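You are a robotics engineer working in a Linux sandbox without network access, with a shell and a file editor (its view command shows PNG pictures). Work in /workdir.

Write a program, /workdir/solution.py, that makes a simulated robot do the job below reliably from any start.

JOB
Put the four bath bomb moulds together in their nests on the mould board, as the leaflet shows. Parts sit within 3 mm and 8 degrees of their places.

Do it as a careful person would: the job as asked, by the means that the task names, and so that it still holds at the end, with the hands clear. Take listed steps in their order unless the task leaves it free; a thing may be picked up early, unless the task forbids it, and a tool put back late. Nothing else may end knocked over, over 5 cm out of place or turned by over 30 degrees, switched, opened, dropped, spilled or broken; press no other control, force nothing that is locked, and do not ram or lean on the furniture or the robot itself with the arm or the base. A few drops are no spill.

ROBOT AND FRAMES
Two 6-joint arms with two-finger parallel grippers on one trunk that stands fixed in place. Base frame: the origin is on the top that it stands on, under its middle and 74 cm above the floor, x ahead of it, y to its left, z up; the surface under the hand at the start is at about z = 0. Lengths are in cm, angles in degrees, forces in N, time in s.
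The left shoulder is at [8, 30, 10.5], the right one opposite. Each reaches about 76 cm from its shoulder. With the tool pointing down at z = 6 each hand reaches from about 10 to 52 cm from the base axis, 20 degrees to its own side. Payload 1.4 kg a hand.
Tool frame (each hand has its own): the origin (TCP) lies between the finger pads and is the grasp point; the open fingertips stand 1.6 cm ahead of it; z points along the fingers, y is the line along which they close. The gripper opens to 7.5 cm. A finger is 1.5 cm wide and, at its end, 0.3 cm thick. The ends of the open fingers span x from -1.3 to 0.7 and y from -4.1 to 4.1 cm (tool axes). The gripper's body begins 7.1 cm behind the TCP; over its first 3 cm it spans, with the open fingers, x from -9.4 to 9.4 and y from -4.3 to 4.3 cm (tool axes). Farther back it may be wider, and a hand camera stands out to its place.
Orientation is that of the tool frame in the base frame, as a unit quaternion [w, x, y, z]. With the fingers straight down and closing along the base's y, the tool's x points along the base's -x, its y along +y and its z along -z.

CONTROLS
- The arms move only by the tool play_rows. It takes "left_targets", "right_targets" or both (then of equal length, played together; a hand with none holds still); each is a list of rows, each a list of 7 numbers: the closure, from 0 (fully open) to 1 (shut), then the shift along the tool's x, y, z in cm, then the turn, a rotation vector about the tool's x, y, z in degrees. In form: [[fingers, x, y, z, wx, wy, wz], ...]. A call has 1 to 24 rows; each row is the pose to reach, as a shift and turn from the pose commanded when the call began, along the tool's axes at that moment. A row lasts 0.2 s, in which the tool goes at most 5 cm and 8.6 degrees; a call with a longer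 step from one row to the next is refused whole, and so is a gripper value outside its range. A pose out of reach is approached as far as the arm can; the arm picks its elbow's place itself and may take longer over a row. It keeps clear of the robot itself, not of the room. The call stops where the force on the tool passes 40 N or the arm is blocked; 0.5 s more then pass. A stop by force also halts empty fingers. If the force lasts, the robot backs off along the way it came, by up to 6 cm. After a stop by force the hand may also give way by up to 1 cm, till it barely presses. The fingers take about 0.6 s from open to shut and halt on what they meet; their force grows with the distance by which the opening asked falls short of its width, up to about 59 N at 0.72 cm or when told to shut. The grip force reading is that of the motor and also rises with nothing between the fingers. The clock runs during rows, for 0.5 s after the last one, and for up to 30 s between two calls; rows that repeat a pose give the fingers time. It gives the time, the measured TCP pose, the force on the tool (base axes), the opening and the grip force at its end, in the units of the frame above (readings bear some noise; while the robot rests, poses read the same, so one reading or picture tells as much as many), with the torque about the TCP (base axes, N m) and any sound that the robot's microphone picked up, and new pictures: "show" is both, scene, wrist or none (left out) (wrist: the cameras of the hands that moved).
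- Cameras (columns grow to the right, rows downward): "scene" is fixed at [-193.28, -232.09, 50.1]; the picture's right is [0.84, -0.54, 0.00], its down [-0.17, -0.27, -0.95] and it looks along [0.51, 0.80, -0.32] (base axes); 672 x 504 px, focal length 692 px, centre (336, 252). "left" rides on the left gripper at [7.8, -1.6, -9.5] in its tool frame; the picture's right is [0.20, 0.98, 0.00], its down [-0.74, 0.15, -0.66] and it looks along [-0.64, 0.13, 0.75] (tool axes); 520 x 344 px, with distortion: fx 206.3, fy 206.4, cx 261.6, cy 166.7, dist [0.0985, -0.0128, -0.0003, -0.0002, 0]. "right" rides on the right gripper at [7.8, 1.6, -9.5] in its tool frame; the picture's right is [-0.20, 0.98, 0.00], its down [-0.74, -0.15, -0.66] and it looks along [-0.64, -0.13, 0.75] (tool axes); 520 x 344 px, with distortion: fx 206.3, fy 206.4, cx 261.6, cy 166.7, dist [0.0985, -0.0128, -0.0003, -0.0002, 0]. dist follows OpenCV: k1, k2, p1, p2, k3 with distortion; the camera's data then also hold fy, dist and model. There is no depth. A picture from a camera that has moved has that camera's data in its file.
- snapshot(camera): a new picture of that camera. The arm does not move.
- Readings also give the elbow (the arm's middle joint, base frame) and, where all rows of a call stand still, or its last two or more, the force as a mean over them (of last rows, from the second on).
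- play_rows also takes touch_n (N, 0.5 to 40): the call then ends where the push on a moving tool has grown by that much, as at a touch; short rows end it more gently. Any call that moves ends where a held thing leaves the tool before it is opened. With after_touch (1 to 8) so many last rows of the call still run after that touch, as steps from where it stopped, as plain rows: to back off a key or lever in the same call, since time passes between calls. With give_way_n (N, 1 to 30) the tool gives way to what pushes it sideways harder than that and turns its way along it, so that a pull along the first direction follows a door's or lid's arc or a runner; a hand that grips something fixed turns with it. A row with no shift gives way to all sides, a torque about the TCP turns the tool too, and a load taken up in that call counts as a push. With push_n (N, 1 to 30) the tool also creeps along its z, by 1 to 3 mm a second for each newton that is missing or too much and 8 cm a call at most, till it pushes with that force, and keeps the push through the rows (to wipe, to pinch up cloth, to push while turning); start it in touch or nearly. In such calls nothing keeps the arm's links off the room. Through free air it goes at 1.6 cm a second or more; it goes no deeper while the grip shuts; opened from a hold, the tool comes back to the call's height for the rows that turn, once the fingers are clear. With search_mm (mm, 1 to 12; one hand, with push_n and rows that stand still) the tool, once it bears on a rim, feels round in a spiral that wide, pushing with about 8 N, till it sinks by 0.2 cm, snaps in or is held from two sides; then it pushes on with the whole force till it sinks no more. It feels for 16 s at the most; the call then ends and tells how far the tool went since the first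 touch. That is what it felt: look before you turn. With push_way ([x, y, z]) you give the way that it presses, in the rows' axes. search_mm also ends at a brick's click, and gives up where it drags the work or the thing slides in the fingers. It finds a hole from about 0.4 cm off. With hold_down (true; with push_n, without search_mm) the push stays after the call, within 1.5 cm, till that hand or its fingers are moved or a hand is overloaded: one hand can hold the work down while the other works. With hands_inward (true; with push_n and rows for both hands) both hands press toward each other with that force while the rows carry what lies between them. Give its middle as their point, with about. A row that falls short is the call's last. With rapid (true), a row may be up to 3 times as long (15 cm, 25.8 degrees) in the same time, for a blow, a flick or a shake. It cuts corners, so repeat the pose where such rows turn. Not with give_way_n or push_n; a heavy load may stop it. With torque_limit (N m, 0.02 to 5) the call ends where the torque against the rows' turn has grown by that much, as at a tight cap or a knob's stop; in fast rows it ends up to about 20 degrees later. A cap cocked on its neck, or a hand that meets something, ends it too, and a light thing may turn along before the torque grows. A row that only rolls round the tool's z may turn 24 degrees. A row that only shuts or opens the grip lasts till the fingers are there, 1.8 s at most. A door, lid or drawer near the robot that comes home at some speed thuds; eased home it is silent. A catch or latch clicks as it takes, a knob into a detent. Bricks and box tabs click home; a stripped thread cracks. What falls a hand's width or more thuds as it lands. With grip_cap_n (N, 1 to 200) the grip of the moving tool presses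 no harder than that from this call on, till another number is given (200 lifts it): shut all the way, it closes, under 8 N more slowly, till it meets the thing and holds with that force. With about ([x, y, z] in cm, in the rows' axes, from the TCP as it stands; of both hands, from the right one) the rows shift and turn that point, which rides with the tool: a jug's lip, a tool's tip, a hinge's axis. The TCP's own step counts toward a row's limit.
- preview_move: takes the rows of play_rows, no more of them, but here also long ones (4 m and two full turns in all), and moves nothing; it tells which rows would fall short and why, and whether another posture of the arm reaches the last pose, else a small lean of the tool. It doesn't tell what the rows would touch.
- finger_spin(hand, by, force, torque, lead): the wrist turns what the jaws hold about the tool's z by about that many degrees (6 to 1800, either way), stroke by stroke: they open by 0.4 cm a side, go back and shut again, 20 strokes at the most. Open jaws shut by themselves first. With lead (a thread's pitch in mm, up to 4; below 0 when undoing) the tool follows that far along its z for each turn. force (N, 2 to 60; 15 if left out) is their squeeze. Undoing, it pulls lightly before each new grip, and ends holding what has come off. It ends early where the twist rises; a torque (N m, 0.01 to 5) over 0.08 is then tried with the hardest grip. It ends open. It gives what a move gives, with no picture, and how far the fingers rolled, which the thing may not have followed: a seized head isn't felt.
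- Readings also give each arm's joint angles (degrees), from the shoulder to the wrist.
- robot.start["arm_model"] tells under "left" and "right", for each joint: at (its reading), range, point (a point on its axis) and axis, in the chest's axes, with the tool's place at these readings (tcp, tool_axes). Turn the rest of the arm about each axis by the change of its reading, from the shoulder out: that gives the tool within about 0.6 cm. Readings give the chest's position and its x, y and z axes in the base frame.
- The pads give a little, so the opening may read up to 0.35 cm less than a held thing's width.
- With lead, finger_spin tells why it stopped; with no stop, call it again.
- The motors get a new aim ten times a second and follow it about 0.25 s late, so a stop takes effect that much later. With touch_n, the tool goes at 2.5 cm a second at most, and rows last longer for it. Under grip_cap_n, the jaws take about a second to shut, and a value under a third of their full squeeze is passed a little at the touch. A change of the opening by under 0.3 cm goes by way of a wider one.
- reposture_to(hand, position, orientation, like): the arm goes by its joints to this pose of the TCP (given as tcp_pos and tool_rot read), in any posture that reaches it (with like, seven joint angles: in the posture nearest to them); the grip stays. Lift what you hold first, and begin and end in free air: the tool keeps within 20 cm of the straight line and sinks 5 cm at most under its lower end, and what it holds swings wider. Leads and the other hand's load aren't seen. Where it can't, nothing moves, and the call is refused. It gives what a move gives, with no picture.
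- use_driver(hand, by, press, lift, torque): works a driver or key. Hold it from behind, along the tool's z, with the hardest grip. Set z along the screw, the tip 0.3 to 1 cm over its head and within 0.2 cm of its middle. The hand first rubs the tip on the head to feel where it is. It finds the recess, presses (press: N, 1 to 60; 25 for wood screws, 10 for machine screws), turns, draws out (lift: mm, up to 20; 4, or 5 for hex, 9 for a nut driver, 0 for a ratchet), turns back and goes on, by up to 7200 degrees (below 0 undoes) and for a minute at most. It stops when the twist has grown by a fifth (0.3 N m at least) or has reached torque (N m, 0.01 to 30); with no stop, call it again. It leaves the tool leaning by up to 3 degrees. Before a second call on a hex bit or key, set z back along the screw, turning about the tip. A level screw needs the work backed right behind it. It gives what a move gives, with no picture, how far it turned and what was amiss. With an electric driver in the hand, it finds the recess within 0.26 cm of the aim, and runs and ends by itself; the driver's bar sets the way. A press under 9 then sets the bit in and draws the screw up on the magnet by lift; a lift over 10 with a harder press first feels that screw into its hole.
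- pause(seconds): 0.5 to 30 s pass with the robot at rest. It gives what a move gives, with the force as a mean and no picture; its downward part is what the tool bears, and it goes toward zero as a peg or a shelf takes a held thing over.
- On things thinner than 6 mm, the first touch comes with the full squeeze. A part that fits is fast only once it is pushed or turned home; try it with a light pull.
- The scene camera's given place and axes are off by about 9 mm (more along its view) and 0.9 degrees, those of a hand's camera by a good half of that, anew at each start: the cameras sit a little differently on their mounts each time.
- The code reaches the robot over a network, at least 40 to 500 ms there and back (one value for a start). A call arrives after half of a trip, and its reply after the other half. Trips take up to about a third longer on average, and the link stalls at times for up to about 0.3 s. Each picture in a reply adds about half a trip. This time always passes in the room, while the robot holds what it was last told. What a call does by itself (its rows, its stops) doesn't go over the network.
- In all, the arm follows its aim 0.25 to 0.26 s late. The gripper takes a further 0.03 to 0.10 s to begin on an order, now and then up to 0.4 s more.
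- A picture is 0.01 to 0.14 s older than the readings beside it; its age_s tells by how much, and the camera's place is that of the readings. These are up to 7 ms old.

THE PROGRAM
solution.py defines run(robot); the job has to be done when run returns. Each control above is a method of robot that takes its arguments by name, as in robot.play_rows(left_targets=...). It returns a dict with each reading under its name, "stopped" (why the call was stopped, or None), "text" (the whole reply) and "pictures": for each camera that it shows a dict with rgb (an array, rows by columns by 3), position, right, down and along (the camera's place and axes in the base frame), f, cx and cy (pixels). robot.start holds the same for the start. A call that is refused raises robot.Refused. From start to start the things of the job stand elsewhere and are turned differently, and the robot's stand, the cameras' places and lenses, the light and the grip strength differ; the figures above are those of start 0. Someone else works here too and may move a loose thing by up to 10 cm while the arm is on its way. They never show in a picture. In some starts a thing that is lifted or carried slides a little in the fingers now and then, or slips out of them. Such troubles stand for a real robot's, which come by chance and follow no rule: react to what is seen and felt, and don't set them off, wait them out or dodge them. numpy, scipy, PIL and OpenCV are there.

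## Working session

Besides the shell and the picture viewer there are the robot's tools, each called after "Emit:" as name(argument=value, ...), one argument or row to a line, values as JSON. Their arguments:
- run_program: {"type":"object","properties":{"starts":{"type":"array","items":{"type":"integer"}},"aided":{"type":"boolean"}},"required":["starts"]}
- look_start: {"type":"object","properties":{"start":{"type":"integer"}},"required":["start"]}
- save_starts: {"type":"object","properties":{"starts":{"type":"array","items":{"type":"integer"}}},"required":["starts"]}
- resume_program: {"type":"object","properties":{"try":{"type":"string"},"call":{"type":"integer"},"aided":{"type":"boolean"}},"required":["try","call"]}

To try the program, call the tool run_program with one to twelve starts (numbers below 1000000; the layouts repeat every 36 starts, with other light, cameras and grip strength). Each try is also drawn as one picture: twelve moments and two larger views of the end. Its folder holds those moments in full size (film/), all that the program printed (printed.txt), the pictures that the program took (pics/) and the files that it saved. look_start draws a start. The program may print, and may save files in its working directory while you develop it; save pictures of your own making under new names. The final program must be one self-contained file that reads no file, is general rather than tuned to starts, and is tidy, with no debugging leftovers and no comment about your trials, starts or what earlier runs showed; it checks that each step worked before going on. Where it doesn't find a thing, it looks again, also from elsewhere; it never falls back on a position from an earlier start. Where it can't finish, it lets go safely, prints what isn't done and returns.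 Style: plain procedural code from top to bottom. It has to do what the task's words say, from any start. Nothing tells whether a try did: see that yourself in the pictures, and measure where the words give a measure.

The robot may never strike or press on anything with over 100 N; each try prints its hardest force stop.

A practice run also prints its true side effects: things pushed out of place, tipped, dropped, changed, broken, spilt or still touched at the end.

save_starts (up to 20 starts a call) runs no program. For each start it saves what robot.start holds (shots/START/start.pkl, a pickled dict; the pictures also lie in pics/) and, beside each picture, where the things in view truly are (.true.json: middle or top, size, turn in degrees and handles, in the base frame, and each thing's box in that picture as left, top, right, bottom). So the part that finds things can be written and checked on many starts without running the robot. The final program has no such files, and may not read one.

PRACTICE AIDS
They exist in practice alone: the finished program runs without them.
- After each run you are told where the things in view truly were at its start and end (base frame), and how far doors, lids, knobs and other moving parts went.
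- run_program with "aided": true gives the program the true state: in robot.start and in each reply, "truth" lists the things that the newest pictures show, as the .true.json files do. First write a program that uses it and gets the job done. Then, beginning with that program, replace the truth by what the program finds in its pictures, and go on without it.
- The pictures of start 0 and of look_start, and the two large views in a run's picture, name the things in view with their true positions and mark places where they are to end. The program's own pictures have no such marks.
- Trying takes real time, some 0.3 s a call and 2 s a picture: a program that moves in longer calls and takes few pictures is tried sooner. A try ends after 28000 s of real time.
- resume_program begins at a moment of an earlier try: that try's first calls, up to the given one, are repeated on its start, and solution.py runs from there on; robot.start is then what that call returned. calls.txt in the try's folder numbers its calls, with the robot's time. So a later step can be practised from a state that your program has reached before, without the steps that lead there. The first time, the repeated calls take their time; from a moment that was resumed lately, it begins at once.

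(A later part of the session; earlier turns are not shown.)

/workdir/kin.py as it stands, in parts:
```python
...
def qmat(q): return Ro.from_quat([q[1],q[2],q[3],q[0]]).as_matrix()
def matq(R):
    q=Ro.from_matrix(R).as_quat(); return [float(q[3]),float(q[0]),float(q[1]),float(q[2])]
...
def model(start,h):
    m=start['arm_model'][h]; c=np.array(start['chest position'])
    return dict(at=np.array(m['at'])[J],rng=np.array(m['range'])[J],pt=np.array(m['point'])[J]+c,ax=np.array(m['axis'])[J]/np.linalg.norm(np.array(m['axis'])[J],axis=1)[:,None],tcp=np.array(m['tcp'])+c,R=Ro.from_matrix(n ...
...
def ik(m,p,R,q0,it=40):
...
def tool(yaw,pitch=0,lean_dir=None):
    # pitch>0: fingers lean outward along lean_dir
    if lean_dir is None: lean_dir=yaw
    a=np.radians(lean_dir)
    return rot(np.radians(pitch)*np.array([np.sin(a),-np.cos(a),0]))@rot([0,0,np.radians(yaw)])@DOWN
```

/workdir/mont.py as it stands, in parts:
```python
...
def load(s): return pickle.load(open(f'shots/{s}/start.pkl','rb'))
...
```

```bash
cd /workdir; ls runs/004_start0 runs/004_start0/pics; cat runs/004_start0/calls.txt | head -5; cat > v.py <<'E'
import sys,cv2,numpy as np
# usage: v.py out cols scale files...
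out,cols,sc=sys.argv[1],int(sys.argv[2]),float(sys.argv[3])
ims=[]
for f in sys.argv[4:]:
    im=cv2.imread(f)
    if im.shape[0]==344: im=im[::-1,::-1]
    im=cv2.resize(im,None,fx=sc,fy=sc,interpolation=cv2.INTER_CUBIC)
    cv2.putText(im,f.split('/')[-1],(4,14),0,0.5,(0,255,0),1)
    ims.append(im)
H=max(i.shape[0] for i in ims);W=max(i.shape[1] for i in ims)
ims=[np.pad(i,((0,H-i.shape[0]),(0,W-i.shape[1]),(0,0))) for i in ims]
while len(ims)%cols: ims.append(ims[0]*0)
cv2.imwrite(out,np.vstack([np.hstack(ims[i:i+cols]) for i in range(0,len(ims),cols)]))
E
python3 v.py tmp/m.png 3 1.25 $(ls runs/004_start0/pics/*right.png | tail -9)
```

```text
runs/004_start0:
calls.txt
film
film.png
pics
printed.txt
solution.py

runs/004_start0/pics:
000_left.json
000_left.png
000_right.json
000_right.png
000_scene.json
000_scene.png
002_right.json
002_right.png
004_right.json
004_right.png
006_right.json
006_right.png
009_right.json
009_right.png
011_right.json
011_right.png
013_right.json
013_right.png
016_right.json
016_right.png
018_right.json
018_right.png
020_right.json
020_right.png
1 1.4 s reposture_to
2 1.6 s snapshot
3 2.9 s reposture_to
4 3.2 s snapshot
5 4.5 s reposture_to
```

View /workdir/tmp/m.png

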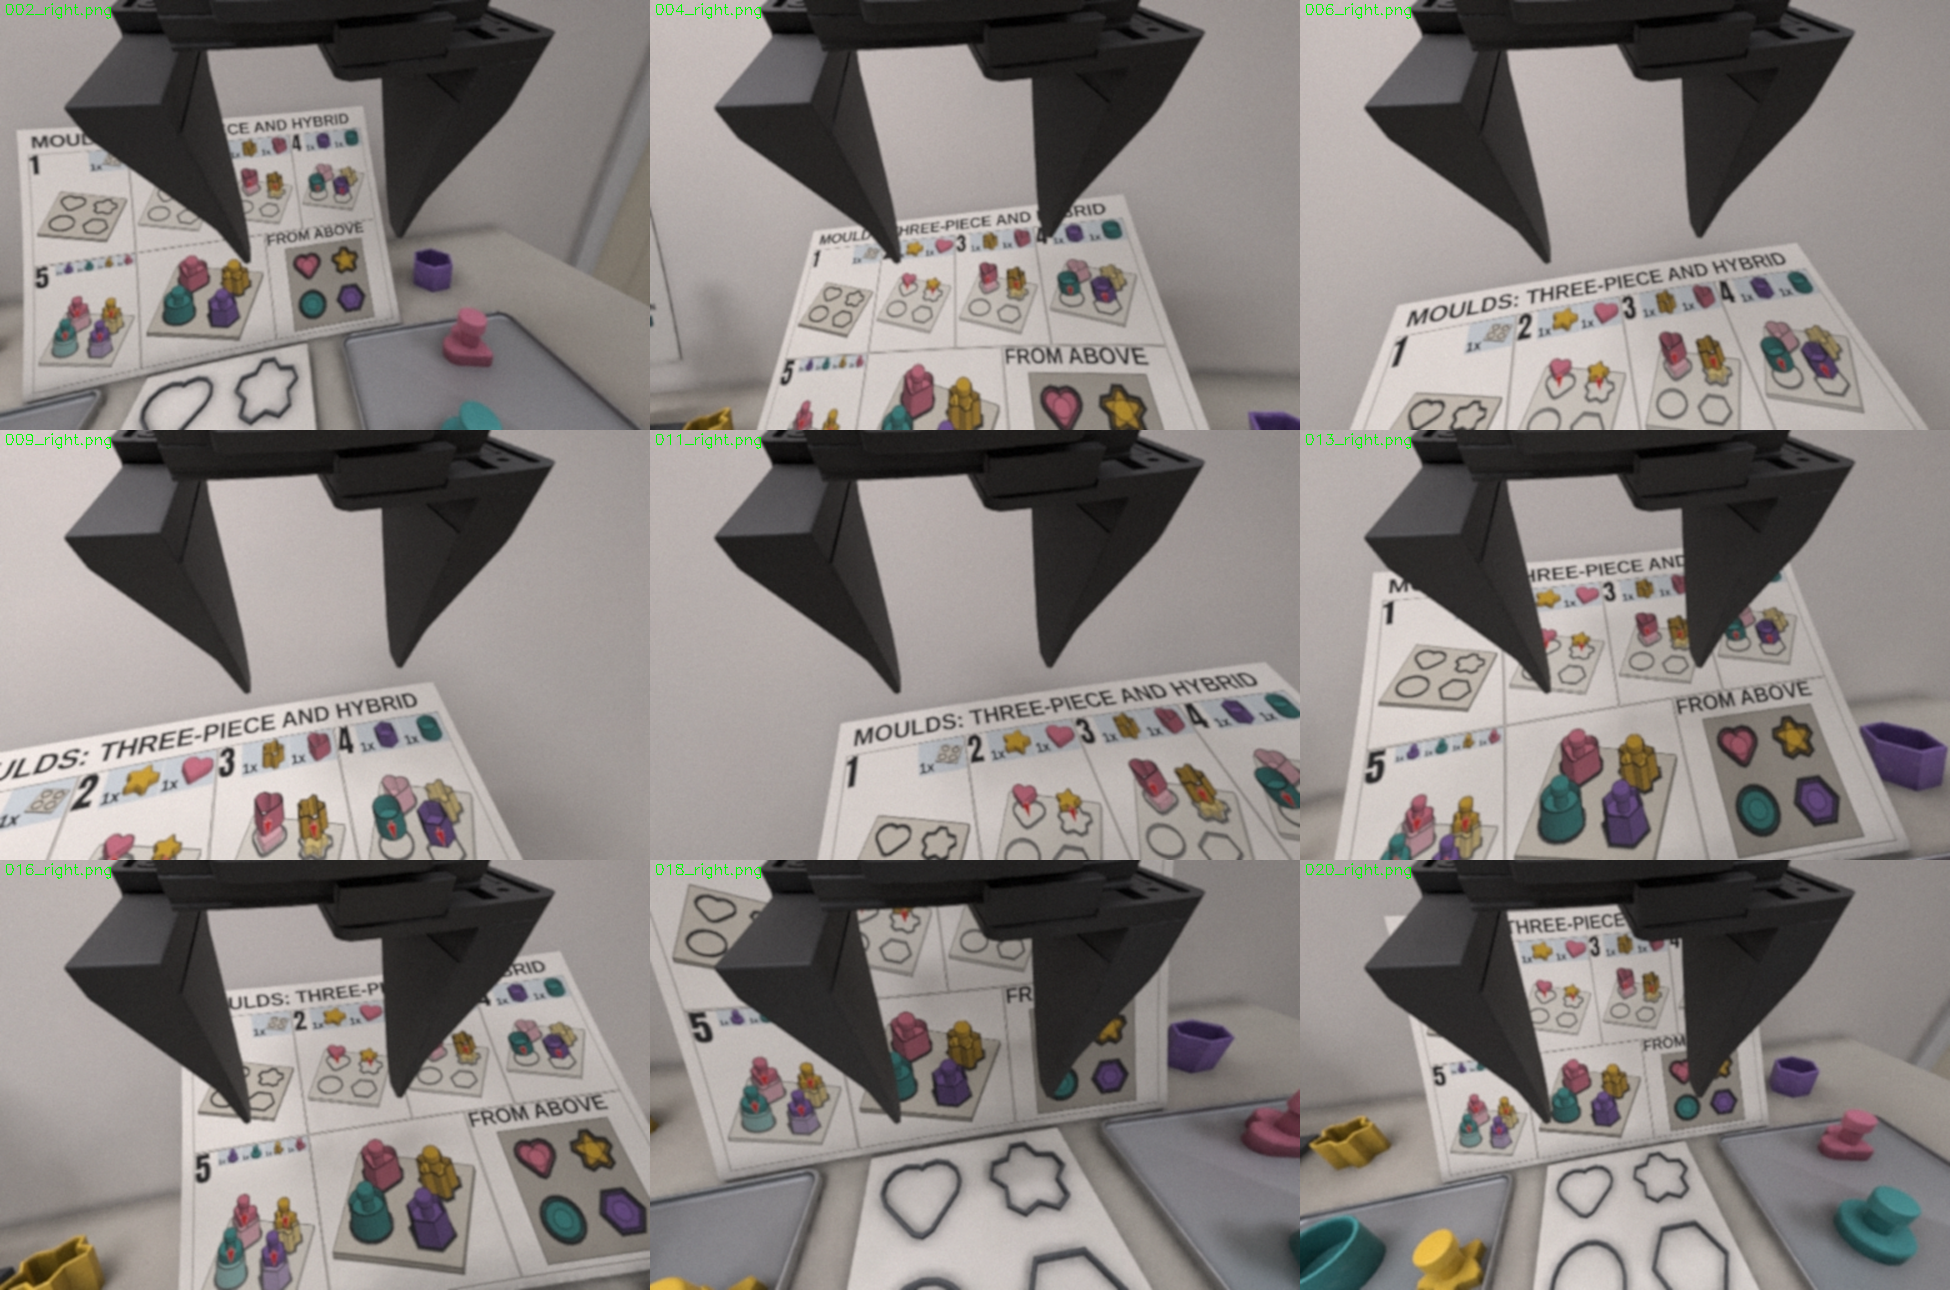

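View /workdir/runs/004_start0/film.png

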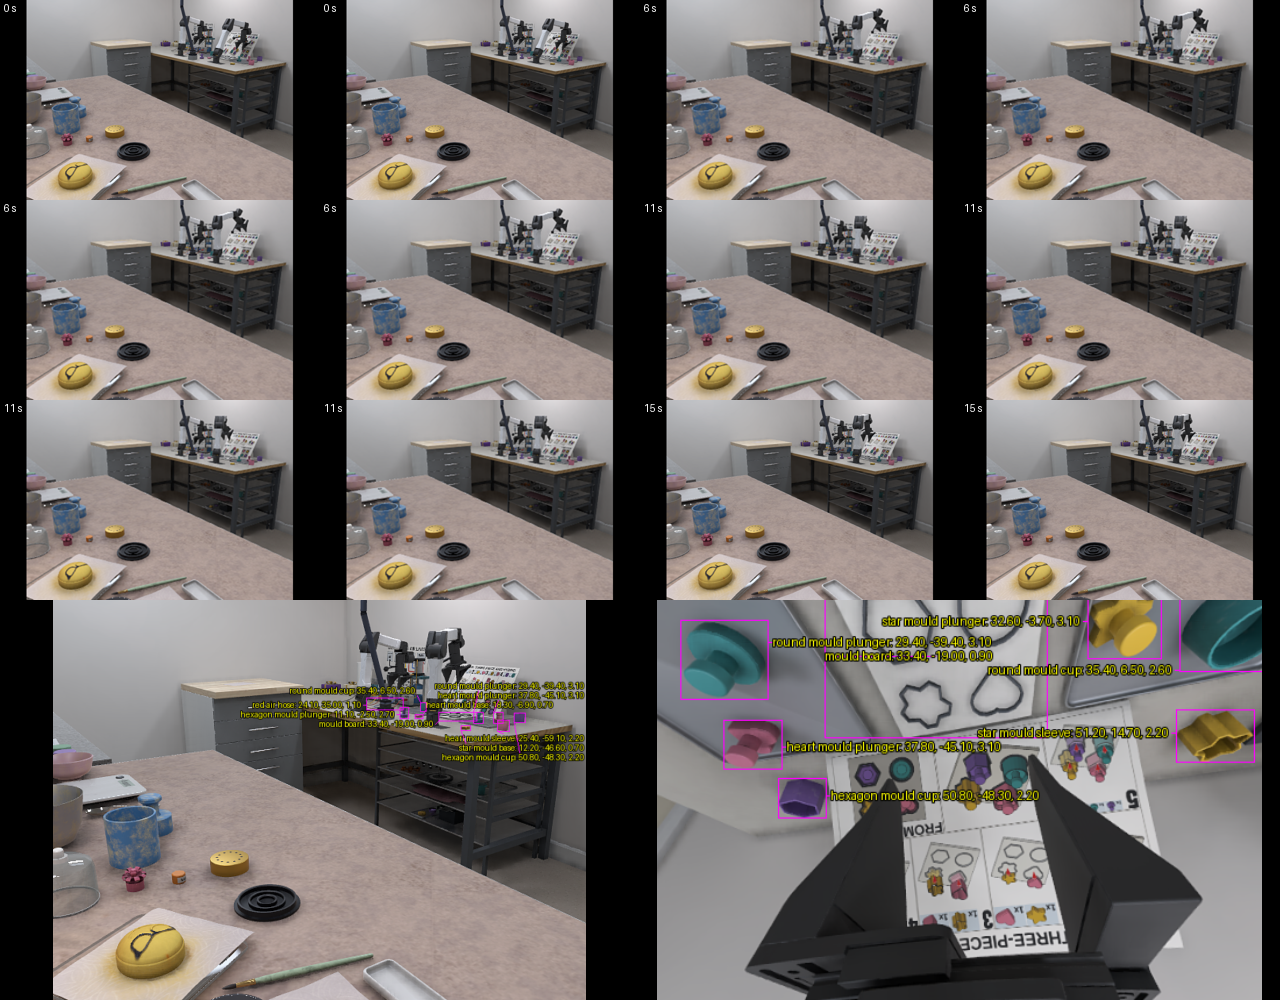

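```bash
cd /workdir; ls runs/004_start0/film; python3 - <<'E'
import pickle,cv2,numpy as np
from kin import *
np.set_printoptions(precision=2,suppress=True,linewidth=150)
for s in range(36):
    d=pickle.load(open(f'shots/{s}/start.pkl','rb'))
    o=f'{s:2d}'
    for h in('left','right'):
        p=d['pictures'][h];g=cv2.cvtColor(p['rgb'],cv2.COLOR_RGB2GRAY).astype(np.float32)
        def gr(g): return np.hypot(cv2.Sobel(g,5,1,0),cv2.Sobel(g,5,0,1))
        a=gr(g);b=gr(cv2.GaussianBlur(g,(0,0),1.0));k=b>np.percentile(b,99.5)
        r=np.median(a[k]/b[k])
        n=np.median(np.abs(cv2.Laplacian(g,5)))
        R=qmat(d[h+'_tool_rot']);c=R.T@(p['position']-d[h+'_tcp_pos']);al=R.T@p['along']
        o+=f" | {r:.2f} n{n:.0f} {c} {al} f{p['f']:.0f}"
    print(o)
print(p['dist'],p['cx'],p['cy'])
E
```

```text
00_0s.png
01_0s.png
02_6s.png
03_6s.png
04_6s.png
05_6s.png
06_11s.png
07_11s.png
08_11s.png
09_11s.png
10_15s.png
11_15s.png
 0 | 1.49 n2 [ 7.72 -1.69 -9.54] [-0.64  0.13  0.75] f206 | 1.27 n3 [ 7.78  1.62 -9.54] [-0.64 -0.13  0.76] f206
 1 | 1.47 n3 [ 7.87 -1.68 -9.56] [-0.64  0.13  0.75] f206 | 1.58 n2 [ 7.76  1.63 -9.54] [-0.64 -0.13  0.75] f206
 2 | 1.53 n3 [ 7.86 -1.64 -9.56] [-0.64  0.14  0.76] f206 | 1.56 n3 [ 7.73  1.65 -9.55] [-0.64 -0.13  0.76] f206
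 3 | 1.60 n3 [ 7.72 -1.68 -9.56] [-0.64  0.13  0.75] f206 | 1.35 n2 [ 7.84  1.62 -9.52] [-0.64 -0.13  0.75] f206
 4 | 1.45 n2 [ 7.77 -1.55 -9.52] [-0.64  0.13  0.75] f206 | 1.32 n3 [ 7.76  1.63 -9.54] [-0.64 -0.13  0.75] f206
 5 | 1.41 n3 [ 7.87 -1.52 -9.55] [-0.64  0.13  0.75] f206 | 1.54 n2 [ 7.75  1.63 -9.55] [-0.64 -0.13  0.75] f206
 6 | 1.41 n4 [ 7.71 -1.61 -9.54] [-0.64  0.13  0.75] f206 | 1.41 n3 [ 7.83  1.6  -9.51] [-0.64 -0.13  0.75] f206
 7 | 1.50 n5 [ 7.79 -1.74 -9.54] [-0.64  0.13  0.75] f206 | 1.49 n2 [ 7.8   1.66 -9.55] [-0.64 -0.13  0.75] f206
 8 | 1.53 n2 [ 7.68 -1.63 -9.52] [-0.64  0.13  0.75] f206 | 1.29 n3 [ 7.8   1.6  -9.52] [-0.64 -0.13  0.76] f206
 9 | 1.57 n3 [ 7.71 -1.71 -9.57] [-0.64  0.13  0.76] f206 | 1.36 n4 [ 7.83  1.62 -9.53] [-0.64 -0.13  0.75] f206
10 | 1.31 n6 [ 7.74 -1.66 -9.55] [-0.64  0.13  0.75] f206 | 1.33 n4 [ 7.79  1.59 -9.55] [-0.64 -0.13  0.75] f206
11 | 1.31 n3 [ 7.75 -1.7  -9.56] [-0.64  0.13  0.75] f206 | 1.34 n2 [ 7.8   1.59 -9.53] [-0.64 -0.13  0.75] f206
12 | 1.50 n5 [ 7.74 -1.52 -9.53] [-0.64  0.13  0.75] f206 | 1.26 n2 [ 7.77  1.57 -9.51] [-0.64 -0.13  0.75] f206
13 | 1.55 n4 [ 7.68 -1.7  -9.57] [-0.64  0.13  0.75] f206 | 1.43 n2 [ 7.82  1.63 -9.53] [-0.64 -0.13  0.75] f206
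14 | 1.56 n5 [ 7.83 -1.66 -9.56] [-0.64  0.13  0.76] f206 | 1.43 n5 [ 7.79  1.64 -9.52] [-0.64 -0.13  0.75] f206
15 | 1.59 n2 [ 7.86 -1.54 -9.57] [-0.64  0.13  0.75] f206 | 1.41 n5 [ 7.78  1.59 -9.52] [-0.64 -0.13  0.75] f206
16 | 1.33 n3 [ 7.85 -1.61 -9.52] [-0.64  0.13  0.75] f206 | 1.58 n2 [ 7.75  1.65 -9.51] [-0.64 -0.13  0.75] f206
17 | 1.64 n3 [ 7.83 -1.56 -9.56] [-0.64  0.13  0.76] f206 | 1.52 n4 [ 7.75  1.61 -9.53] [-0.64 -0.13  0.75] f206
18 | 1.50 n4 [ 7.75 -1.54 -9.55] [-0.64  0.13  0.75] f206 | 1.42 n4 [ 7.78  1.6  -9.5 ] [-0.64 -0.13  0.75] f206
19 | 1.47 n3 [ 7.84 -1.55 -9.55] [-0.64  0.14  0.75] f206 | 1.40 n3 [ 7.78  1.62 -9.54] [-0.64 -0.13  0.76] f206
20 | 1.57 n3 [ 7.8  -1.72 -9.57] [-0.64  0.13  0.75] f206 | 1.28 n2 [ 7.78  1.6  -9.55] [-0.64 -0.13  0.75] f206
21 | 1.36 n2 [ 7.83 -1.71 -9.53] [-0.64  0.13  0.75] f206 | 1.26 n2 [ 7.78  1.63 -9.54] [-0.64 -0.13  0.76] f206
22 | 1.63 n6 [ 7.71 -1.58 -9.53] [-0.64  0.13  0.75] f206 | 1.62 n4 [ 7.77  1.59 -9.53] [-0.64 -0.13  0.75] f206
23 | 1.32 n2 [ 7.84 -1.54 -9.54] [-0.64  0.13  0.75] f206 | 1.46 n4 [ 7.77  1.6  -9.52] [-0.64 -0.13  0.75] f206
24 | 1.63 n6 [ 7.88 -1.59 -9.55] [-0.64  0.13  0.75] f206 | 1.48 n2 [ 7.76  1.63 -9.53] [-0.64 -0.13  0.75] f206
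25 | 1.29 n4 [ 7.76 -1.67 -9.51] [-0.64  0.14  0.75] f206 | 1.53 n4 [ 7.8   1.62 -9.48] [-0.64 -0.13  0.75] f206
26 | 1.66 n5 [ 7.87 -1.61 -9.54] [-0.64  0.13  0.75] f206 | 1.34 n3 [ 7.78  1.64 -9.49] [-0.64 -0.13  0.75] f206
27 | 1.51 n6 [ 7.72 -1.56 -9.56] [-0.64  0.13  0.75] f206 | 1.48 n2 [ 7.77  1.57 -9.52] [-0.64 -0.13  0.75] f206
28 | 1.42 n3 [ 7.75 -1.55 -9.52] [-0.64  0.13  0.75] f206 | 1.56 n3 [ 7.79  1.57 -9.54] [-0.64 -0.13  0.76] f206
29 | 1.37 n2 [ 7.72 -1.58 -9.53] [-0.64  0.13  0.75] f206 | 1.32 n3 [ 7.8   1.63 -9.51] [-0.64 -0.13  0.75] f206
30 | 1.51 n3 [ 7.74 -1.69 -9.52] [-0.64  0.14  0.75] f206 | 1.42 n6 [ 7.78  1.62 -9.53] [-0.64 -0.13  0.75] f206
31 | 1.54 n3 [ 7.82 -1.69 -9.55] [-0.64  0.13  0.76] f206 | 1.48 n2 [ 7.8   1.65 -9.52] [-0.64 -0.13  0.75] f206
32 | 1.27 n5 [ 7.86 -1.66 -9.54] [-0.64  0.13  0.76] f206 | 1.28 n2 [ 7.78  1.64 -9.53] [-0.64 -0.13  0.75] f206
33 | 1.60 n4 [ 7.72 -1.7  -9.57] [-0.64  0.13  0.75] f206 | 1.36 n2 [ 7.81  1.59 -9.53] [-0.64 -0.13  0.75] f206
34 | 1.48 n2 [ 7.8  -1.7  -9.55] [-0.64  0.13  0.75] f206 | 1.50 n3 [ 7.82  1.62 -9.5 ] [-0.64 -0.13  0.75] f206
35 | 1.49 n2 [ 7.79 -1.71 -9.55] [-0.64  0.13  0.75] f206 | 1.49 n3 [ 7.81  1.64 -9.53] [-0.64 -0.13  0.75] f206
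[ 0.1  -0.01 -0.   -0.    0.  ] 261.6 166.7
```

```bash
cd /workdir; cat > e2.py <<'E'
def run(robot):
    np.set_printoptions(precision=2,suppress=True,linewidth=150)
    M={h:model(robot.start,h) for h in('left','right')}
    T={t['name']:t for t in robot.start['truth']}
    log=[]
    def look(h,p,yaw,pi,tag):
        R=tool(yaw,pi)
        q,e=ik(M[h],np.array(p,float),R,[0,20,80,60,90,0])
        if e>0.05: return False
        try: r=robot.reposture_to(hand=h,position=[float(x) for x in p],orientation=matq(R),like=[float(x) for x in np.insert(q,2,0)])
        except robot.Refused as e: print('refused',e);return False
        s=robot.snapshot(camera=h)
        for t in s['truth']: T[t['name']]=t
        log.append(dict(h=h,tag=tag,p=p,R=R,r={k:v for k,v in r.items() if k not in('text','truth')},pic=s['pictures'][h],truth=s['truth']))
        return True
    B=np.array(T['mould board']['centre'])
    for h,sg in(('right',-1),('left',1)):
        A=np.array([6,30*sg])
        az=np.degrees(np.arctan2(B[1]-A[1],B[0]-A[0]))
        look(h,[30,30*sg,16],0,10,'home')
        for dy in(-70,-35,0,35,70):
            for z,pi,ah in((8,0,6),(12,15,4),(16,25,0)):
                y=az+dy
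                d=np.array([np.cos(np.radians(y)),np.sin(np.radians(y))])
                p=B[:2]+ah*d
                if p[0]>38: p[0]=38
                for pp in(pi,pi+10,pi+20):
                    if look(h,[p[0],p[1],z],y,pp,'board'): break
        look(h,[30,30*sg,16],0,10,'home')
        look(h,[25,38*sg,14],40*sg,10,'home')
        look(h,[25,20*sg,14],-40*sg,10,'home')
        for n in [n for n in T if 'mould' in n and n.split()[0]!='mould']:
            c=np.array(T[n]['centre'])
            if c[1]*sg<0: continue
            az=np.degrees(np.arctan2(c[1]-A[1],c[0]-A[0]))
            if np.hypot(*(c[:2]-A))<14: continue
            for dy,ah in((-50,3),(0,5),(0,0),(50,3)):
                y=az+dy
                d=np.array([np.cos(np.radians(y)),np.sin(np.radians(y))])
                p=c[:2]+ah*d
                if p[1]>36 and dy!=0: continue
                for pp in(0,10,20):
                    if look(h,[p[0],p[1],9.5],y,pp,n): break
        look(h,[28,34*sg,16],0,10,'home')
    pickle.dump(dict(log=log,T=T,start={k:v for k,v in robot.start.items()}),open('log.pkl','wb'))
E
cat kin.py e2.py > solution.py
```

```text
(no output)
```

Emit:
run_program(
  starts=[2,9],
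  aided=true,
)

```text
start 2: the program ran to its end; ended at 101 s after 149 calls; force stops 2, the hardest at 40 N; side effects: none; picture: runs/005_start2/film.png
truly, at the start (base frame, cm): mould board middle [33.4, 1.0, 0.9], turned -90.0 degrees; heart mould sleeve middle [46.5, -29.0, 2.2], turned 0.0 degrees; heart mould plunger middle [17.1, -3.3, 2.7], turned 164.0 degrees; star mould sleeve middle [19.6, 36.1, 2.2], turned -99.0 degrees; star mould plunger middle [33.7, 21.2, 3.1], turned -33.0 degrees; round mould cup middle [29.1, 31.5, 2.6], turned 68.0 degrees; round mould plunger middle [31.6, -18.0, 3.1], turned -161.0 degrees; hexagon mould cup middle [37.0, -36.5, 2.2], turned -92.0 degrees; hexagon mould plunger middle [28.5, 39.8, 2.7], turned 18.0 degrees; sleeve pan middle [32.4, 24.5, 0.6], turned -90.0 degrees; plunger pan middle [32.4, -22.5, 0.6], turned -90.0 degrees; red hose plug middle [37.2, 46.0, 4.5], turned -90.0 degrees; blue hose plug middle [37.2, 51.5, 4.5], turned -90.0 degrees; mould leaflet middle [52.9, 1.0, 13.3], turned -90.0 degrees; red air hose middle [24.1, 55.0, 1.1]; bath bomb press middle [47.1, 68.0, 14.4], turned -90.0 degrees
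truly, at the end (base frame, cm): mould board middle [14.3, -9.6, 0.9], turned -154.0 degrees; heart mould sleeve middle [41.2, -37.4, 2.2], turned -45.0 degrees; star mould sleeve middle [17.5, 37.3, 2.2], turned -75.0 degrees; star mould plunger middle [29.7, 30.5, 3.1], turned -75.0 degrees; round mould cup middle [26.7, 34.1, 2.6], turned 55.0 degrees; round mould plunger middle [25.9, -26.2, 3.1], turned -151.0 degrees; hexagon mould cup middle [36.6, -43.5, 2.2], turned -104.0 degrees; hexagon mould plunger middle [28.5, 40.6, 2.7], turned 12.0 degrees; plunger pan middle [27.0, -32.5, 0.6], turned -74.0 degrees; sleeve pan middle [28.0, 27.0, 0.6], turned -103.0 degrees; red hose plug middle [37.2, 46.0, 4.5], turned -90.0 degrees; blue hose plug middle [37.2, 51.5, 4.5], turned -90.0 degrees; blue air hose middle [27.6, 55.5, 1.5]; red air hose middle [24.1, 55.0, 1.1]; blue hose plug middle [37.2, 59.5, 4.5], turned -90.0 degrees; red hose plug middle [37.2, 64.0, 4.5], turned -90.0 degrees
refused it found no way there; nothing moved
refused it found no way there; nothing moved
refused it found no way there; nothing moved
refused it found no way there; nothing moved
refused it found no way there; nothing moved
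refused it found no way there; nothing moved
refused it found no way there; nothing moved
refused it found no way there; nothing moved
refused it found no way there; nothing moved

start 9: the program ran to its end; ended at 119 s after 148 calls; force stops 1, the hardest at 40 N; side effects: none; picture: runs/005_start9/film.png
truly, at the start (base frame, cm): mould board middle [33.4, 1.0, 0.9], turned -90.0 degrees; heart mould base middle [15.0, 31.8, 0.7], turned -109.0 degrees; heart mould sleeve middle [26.7, -29.4, 2.6], turned -50.0 degrees; heart mould plunger middle [12.3, -11.5, 2.7], turned 15.0 degrees; star mould base middle [35.2, -22.9, 1.1], turned -33.0 degrees; star mould sleeve middle [51.7, 29.8, 2.2], turned 8.0 degrees; star mould plunger middle [31.6, 40.0, 2.7], turned -145.0 degrees; round mould plunger middle [16.0, -3.3, 2.7], turned 117.0 degrees; hexagon mould cup middle [31.7, -41.4, 2.2], turned -5.0 degrees; hexagon mould plunger middle [35.7, 28.2, 3.1], turned 56.0 degrees; sleeve pan middle [32.4, 24.5, 0.6], turned -90.0 degrees; plunger pan middle [32.4, -22.5, 0.6], turned -90.0 degrees; red hose plug middle [37.2, 46.0, 4.5], turned -90.0 degrees; blue hose plug middle [37.2, 51.5, 4.5], turned -90.0 degrees; mould leaflet middle [52.9, 1.0, 13.3], turned -90.0 degrees; red air hose middle [24.1, 55.0, 1.1]
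truly, at the end (base frame, cm): mould board middle [33.4, 1.0, 0.9], turned -90.0 degrees; heart mould base middle [15.0, 31.8, 0.7], turned -109.0 degrees; heart mould sleeve middle [31.4, -27.6, 2.6], turned -49.0 degrees; heart mould plunger middle [12.3, -11.5, 2.7], turned 15.0 degrees; star mould base middle [35.2, -22.9, 1.1], turned -33.0 degrees; star mould sleeve middle [51.7, 29.8, 2.2], turned 8.0 degrees; star mould plunger middle [31.6, 40.0, 2.7], turned -145.0 degrees; round mould cup middle [26.0, 32.2, 2.6], turned 10.0 degrees; round mould plunger middle [16.0, -3.3, 2.7], turned 117.0 degrees; hexagon mould cup middle [31.7, -41.4, 2.2], turned -5.0 degrees; hexagon mould plunger middle [35.7, 28.2, 3.1], turned 56.0 degrees; red hose plug middle [37.2, 46.0, 4.5], turned -90.0 degrees; sleeve pan middle [32.4, 24.5, 0.6], turned -90.0 degrees; plunger pan middle [32.4, -22.5, 0.6], turned -90.0 degrees; blue hose plug middle [37.2, 51.5, 4.5], turned -90.0 degrees; blue air hose middle [27.6, 55.5, 1.5]
```

```bash
ls /workdir/runs /workdir/runs/*start2
```

```text
/workdir/runs:
002_start1
004_start0
005_start2
005_start9

/workdir/runs/005_start2:
calls.txt
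film
film.png
log.pkl
pics
printed.txt
solution.py
```

```bash
cd /workdir; python3 - <<'E'
import pickle,numpy as np
np.set_printoptions(precision=1,suppress=True,linewidth=170)
for s in(2,9):
    L=pickle.load(open(f'runs/005_start{s}/log.pkl','rb'))['log']
    for i,l in enumerate(L):
        h=l['h'];r=l['r']
        b=[t['centre'] for t in l['truth'] if t['name']=='mould board']
        if s==2 and i<24 or r['stopped']: print(s,i,h,l['tag'][:12],np.array(l['p']),np.array(r[h+'_tcp_pos'])-l['p'],r[h+'_joint angles'],r['time'],r['stopped'],b)
E
python3 v.py tmp/m.png 4 1 $(ls runs/005_start2/pics/*right.png | head -17| tail -16)
```

```text
2 0 right home [ 30 -30  16] [-0.2  0.1  0.1] [0.2, -5.9, 0.0, 101.1, 75.4, 89.9, 0.1] 1.2 None [[33.4, 1.0, 0.9]]
2 1 right board [38.  -1.2  8. ] [-0.2  0.1 -0.2] [37.3, 43.0, 0.0, 56.2, 80.8, 89.8, 58.3] 2.9 None [[33.4, 1.0, 0.9]]
2 2 right board [37.1 -0.5 12. ] [-0.   0.   0.2] [43.5, 35.5, 0.0, 57.4, 80.7, 103.4, 64.2] 4.1 None [[33.4, 1.0, 0.9]]
2 3 right board [33.4  1.  16. ] [0.  0.2 0. ] [52.6, 30.7, 0.0, 56.8, 85.3, 113.7, 72.6] 5.3 None [[33.4, 1.0, 0.9]]
2 4 right board [38.   2.4  8. ] [-0.2 -0.2 -0.5] [44.4, 44.8, 0.0, 52.9, 74.4, 95.1, 30.4] 6.7 None [[33.4, 1.0, 0.9]]
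2 5 right board [37.3  1.9 12. ] [ 0.1 -0.2 -0.1] [45.3, 38.5, 0.0, 53.6, 75.4, 97.6, 30.8] 7.9 None [[33.4, 1.0, 0.9]]
2 6 right board [33.4  1.  16. ] [-0.  -0.   0.2] [51.1, 21.1, 0.0, 71.4, 67.0, 104.8, 35.0] 9.3 None [[33.4, 1.0, 0.9]]
2 7 right board [37.4  5.5  8. ] [0.1 0.2 0.2] [48.6, 52.5, 0.0, 37.4, 79.3, 90.1, 0.1] 10.8 None [[33.4, 1.0, 0.9]]
2 8 right board [36.  4. 12.] [-0.   0.2  0.5] [48.8, 39.6, 0.0, 50.6, 74.4, 90.2, 0.1] 12.1 None [[33.4, 1.0, 0.9]]
2 9 right board [33.4  1.  16. ] [-0.   0.   0.2] [48.6, 18.4, 0.0, 75.6, 61.0, 90.2, 0.1] 13.5 None [[33.4, 1.0, 0.9]]
2 10 right board [34.1  7.   8. ] [ 0.  -0.3 -0.5] [53.4, 48.3, 0.0, 46.6, 77.0, 85.1, -29.1] 15.0 None [[33.4, 1.0, 0.9]]
2 11 right board [33.9  5.  12. ] [-0.1  0.1  0. ] [51.6, 38.0, 0.0, 54.0, 75.1, 82.4, -30.9] 16.2 None [[33.4, 1.0, 0.9]]
2 12 right board [33.4  1.  16. ] [ 0.1 -0.   0.3] [46.0, 21.3, 0.0, 70.9, 67.2, 75.4, -34.4] 17.5 None [[33.4, 1.0, 0.9]]
2 13 right board [30.5  6.3  8. ] [-0.2  0.  -0.2] [60.8, 46.2, 0.0, 50.7, 83.4, 89.6, -57.5] 18.9 None [[33.4, 1.0, 0.9]]
2 14 right board [31.5  4.5 12. ] [0.  0.1 0.2] [53.6, 35.0, 0.0, 58.3, 79.8, 76.7, -63.9] 20.2 None [[33.4, 1.0, 0.9]]
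2 15 right board [33.4  1.  16. ] [ 0.1  0.1 -0.2] [44.6, 30.1, 0.0, 58.3, 84.1, 66.4, -72.1] 21.4 None [[33.4, 1.0, 0.9]]
2 16 right home [ 30 -30  16] [ 0.1  0.1 -0.1] [0.2, -5.5, 0.0, 101.2, 74.8, 89.9, -0.3] 23.0 None [[33.4, 1.0, 0.9]]
2 17 right home [ 25 -38  14] [0.1 0.  0.1] [-23.8, -13.7, 0.0, 112.2, 71.9, 92.7, 15.6] 24.4 None [[33.4, 1.0, 0.9]]
2 18 right home [ 25 -20  14] [ 0.1  0.  -0.1] [28.3, -12.0, 0.0, 111.1, 71.0, 88.1, -10.6] 26.1 None [[33.4, 1.0, 0.9]]
2 19 right heart mould  [ 48.5 -31.2   9.5] [ 0.7 -0.1 -0.8] [-5.8, 45.2, 0.0, 50.3, 82.9, 89.7, 42.5] 28.0 None [[33.4, 1.0, 0.9]]
2 20 right heart mould  [ 51.5 -28.9   9.5] [ 0.  -0.   0.2] [1.4, 45.5, 0.0, 46.5, 77.7, 89.9, 0.1] 29.4 None [[33.4, 1.0, 0.9]]
2 21 right heart mould  [ 46.5 -29.    9.5] [ 0.6  0.  -0.5] [1.5, 43.4, 0.0, 52.6, 83.2, 90.2, 0.1] 30.6 None [[33.4, 1.0, 0.9]]
2 22 right heart mould  [ 48.4 -26.7   9.5] [ 1.7 -0.3 -0. ] [8.0, 45.3, 0.0, 48.0, 82.6, 90.4, -42.4] 32.0 None [[33.3, 1.0, 0.9]]
2 23 right heart mould  [20.  -2.4  9.5] [ 0.2  0.3 -0.1] [57.9, 16.1, 0.0, 93.2, 70.6, 90.2, 40.4] 33.6 None [[23.7, 3.6, 0.9]]
2 41 left board [30.7 -4.4  8. ] [ 8.  19.   9.7] [31.8, 18.1, 0.0, 71.8, 78.5, 95.8, -34.6] 60.1 stopped (left hand): the force on the tool passed its limit at 40 N (the readings are from after the stop); the commanded pose is now the measured one [[21.0, -1.7, 0.9]]
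2 44 left board [34.3 -4.9  8. ] [1.9 7.3 8. ] [42.4, 27.5, 0.0, 61.2, 81.5, 76.4, -64.8] 64.1 stopped (left hand): the force on the tool passed its limit at 40 N (the readings are from after the stop); the commanded pose is now the measured one [[15.4, -7.3, 0.9]]
2 67 left hexagon moul [33.  42.7  9.5] [-0.5 -0.7  0.2] [-24.2, 14.3, 0.0, 94.9, 71.0, 90.3, 0.0] 98.4 stopped (left hand): the arm was blocked; the commanded pose is now the measured one [[14.3, -9.6, 0.9]]
9 61 left star mould s [51.7 29.8  9.5] [ 0.5 -1.7  3.5] [1.1, 44.3, 0.0, 41.1, 79.8, 85.7, -3.0] 99.6 stopped (left hand): the force on the tool passed its limit at 40 N (the readings are from after the stop); the commanded pose is now the measured one [[33.4, 1.0, 0.9]]
```

View /workdir/tmp/m.png

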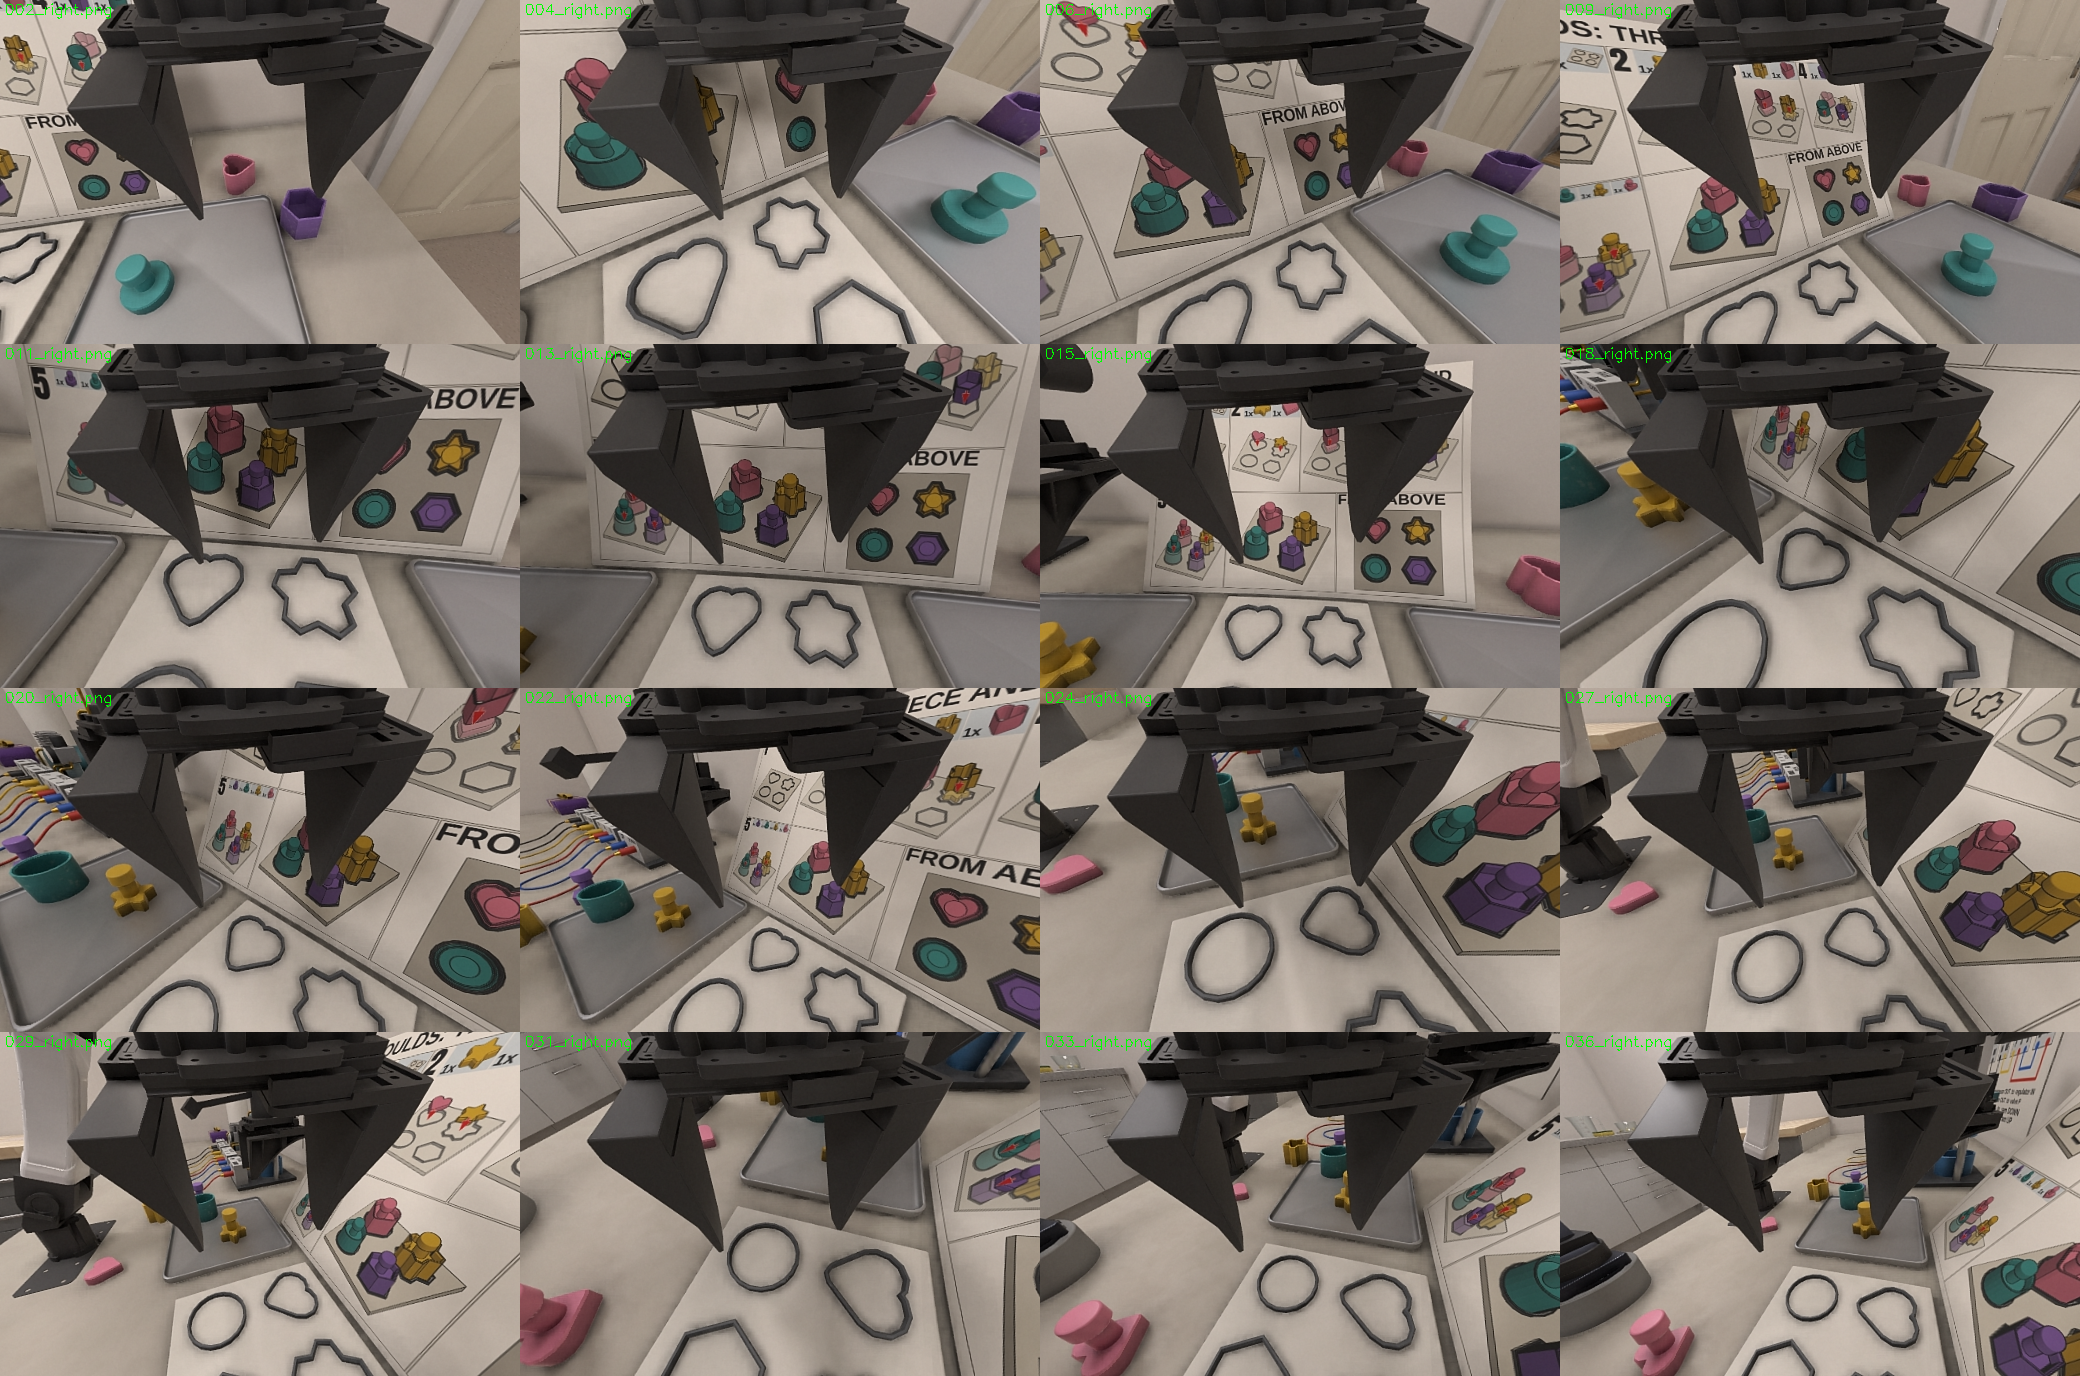

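```bash
cd /workdir; cat > cam.py <<'E'
import numpy as np,cv2
def K_of(p): return np.array([[p['f'],0,p['cx']],[0,p['fy'],p['cy']],[0,0,1.]])
def camRt(p):
    U,_,Vt=np.linalg.svd(np.array([p['right'],p['down'],p['along']]).T); return U@Vt,np.array(p['position'],float)
def proj(p,X,Rt=None):
    R,t=Rt or camRt(p)
    c=(np.asarray(X,float)-t)@R
    z=np.maximum(c[...,2],1e-3);x=c[...,0]/z;y=c[...,1]/z;r=np.minimum(x*x+y*y,3.5);k=p['dist']
    s=1+k[0]*r+k[1]*r*r
    return np.stack([p['f']*(x*s+2*k[2]*x*y+k[3]*(r+2*x*x))+p['cx'],p['fy']*(y*s+k[2]*(r+2*y*y)+2*k[3]*x*y)+p['cy']],-1)
def rect(p,c,half,z,res,Rt=None,yaw=0):
    n=int(2*half/res);g=(np.arange(n)+.5)*res-half
    U,V=np.meshgrid(g,-g);a=np.radians(yaw)
    X=np.stack([c[0]+U*np.cos(a)-V*np.sin(a),c[1]+U*np.sin(a)+V*np.cos(a),0*U+z],-1)
    uv=proj(p,X,Rt).astype(np.float32)
    return cv2.remap(p['rgb'],uv[...,0],uv[...,1],cv2.INTER_CUBIC)
def sheet(ims,cols,fn):
    H=max(i.shape[0] for i in ims);W=max(i.shape[1] for i in ims)
    ims=[np.pad(i,((0,H-i.shape[0]),(0,W-i.shape[1]),(0,0))) for i in ims]
    while len(ims)%cols: ims.append(ims[0]*0)
    cv2.imwrite(fn,np.vstack([np.hstack(ims[i:i+cols]) for i in range(0,len(ims),cols)])[...,::-1])
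E
python3 - <<'E'
import pickle
from cam import *
ims=[]
for s in(2,9):
    D=pickle.load(open(f'runs/005_start{s}/log.pkl','rb'));L=D['log']
    for i,l in enumerate(L):
        for t in l['truth']:
            if t['name']==l['tag'] and 'box' in t:
                b=t['box'];cx,cy=(b[0]+b[2])//2,(b[1]+b[3])//2
                im=cv2.getRectSubPix(l['pic']['rgb'],(130,130),(cx,cy))[::-1,::-1]
                im=cv2.resize(im,None,fx=2,fy=2,interpolation=cv2.INTER_CUBIC)
                cv2.putText(im,f'{s}:{i}',(3,14),0,.5,(0,255,0),1);ims.append(im)
print(len(ims))
sheet(ims,8,'tmp/m.png')
E
```

```text
0Traceback (most recent call last):
  File "<stdin>", line 14, in <module>
  File "/workdir/cam.py", line 18, in sheet
    H=max(i.shape[0] for i in ims);W=max(i.shape[1] for i in ims)
ValueError: max() iterable argument is empty
```

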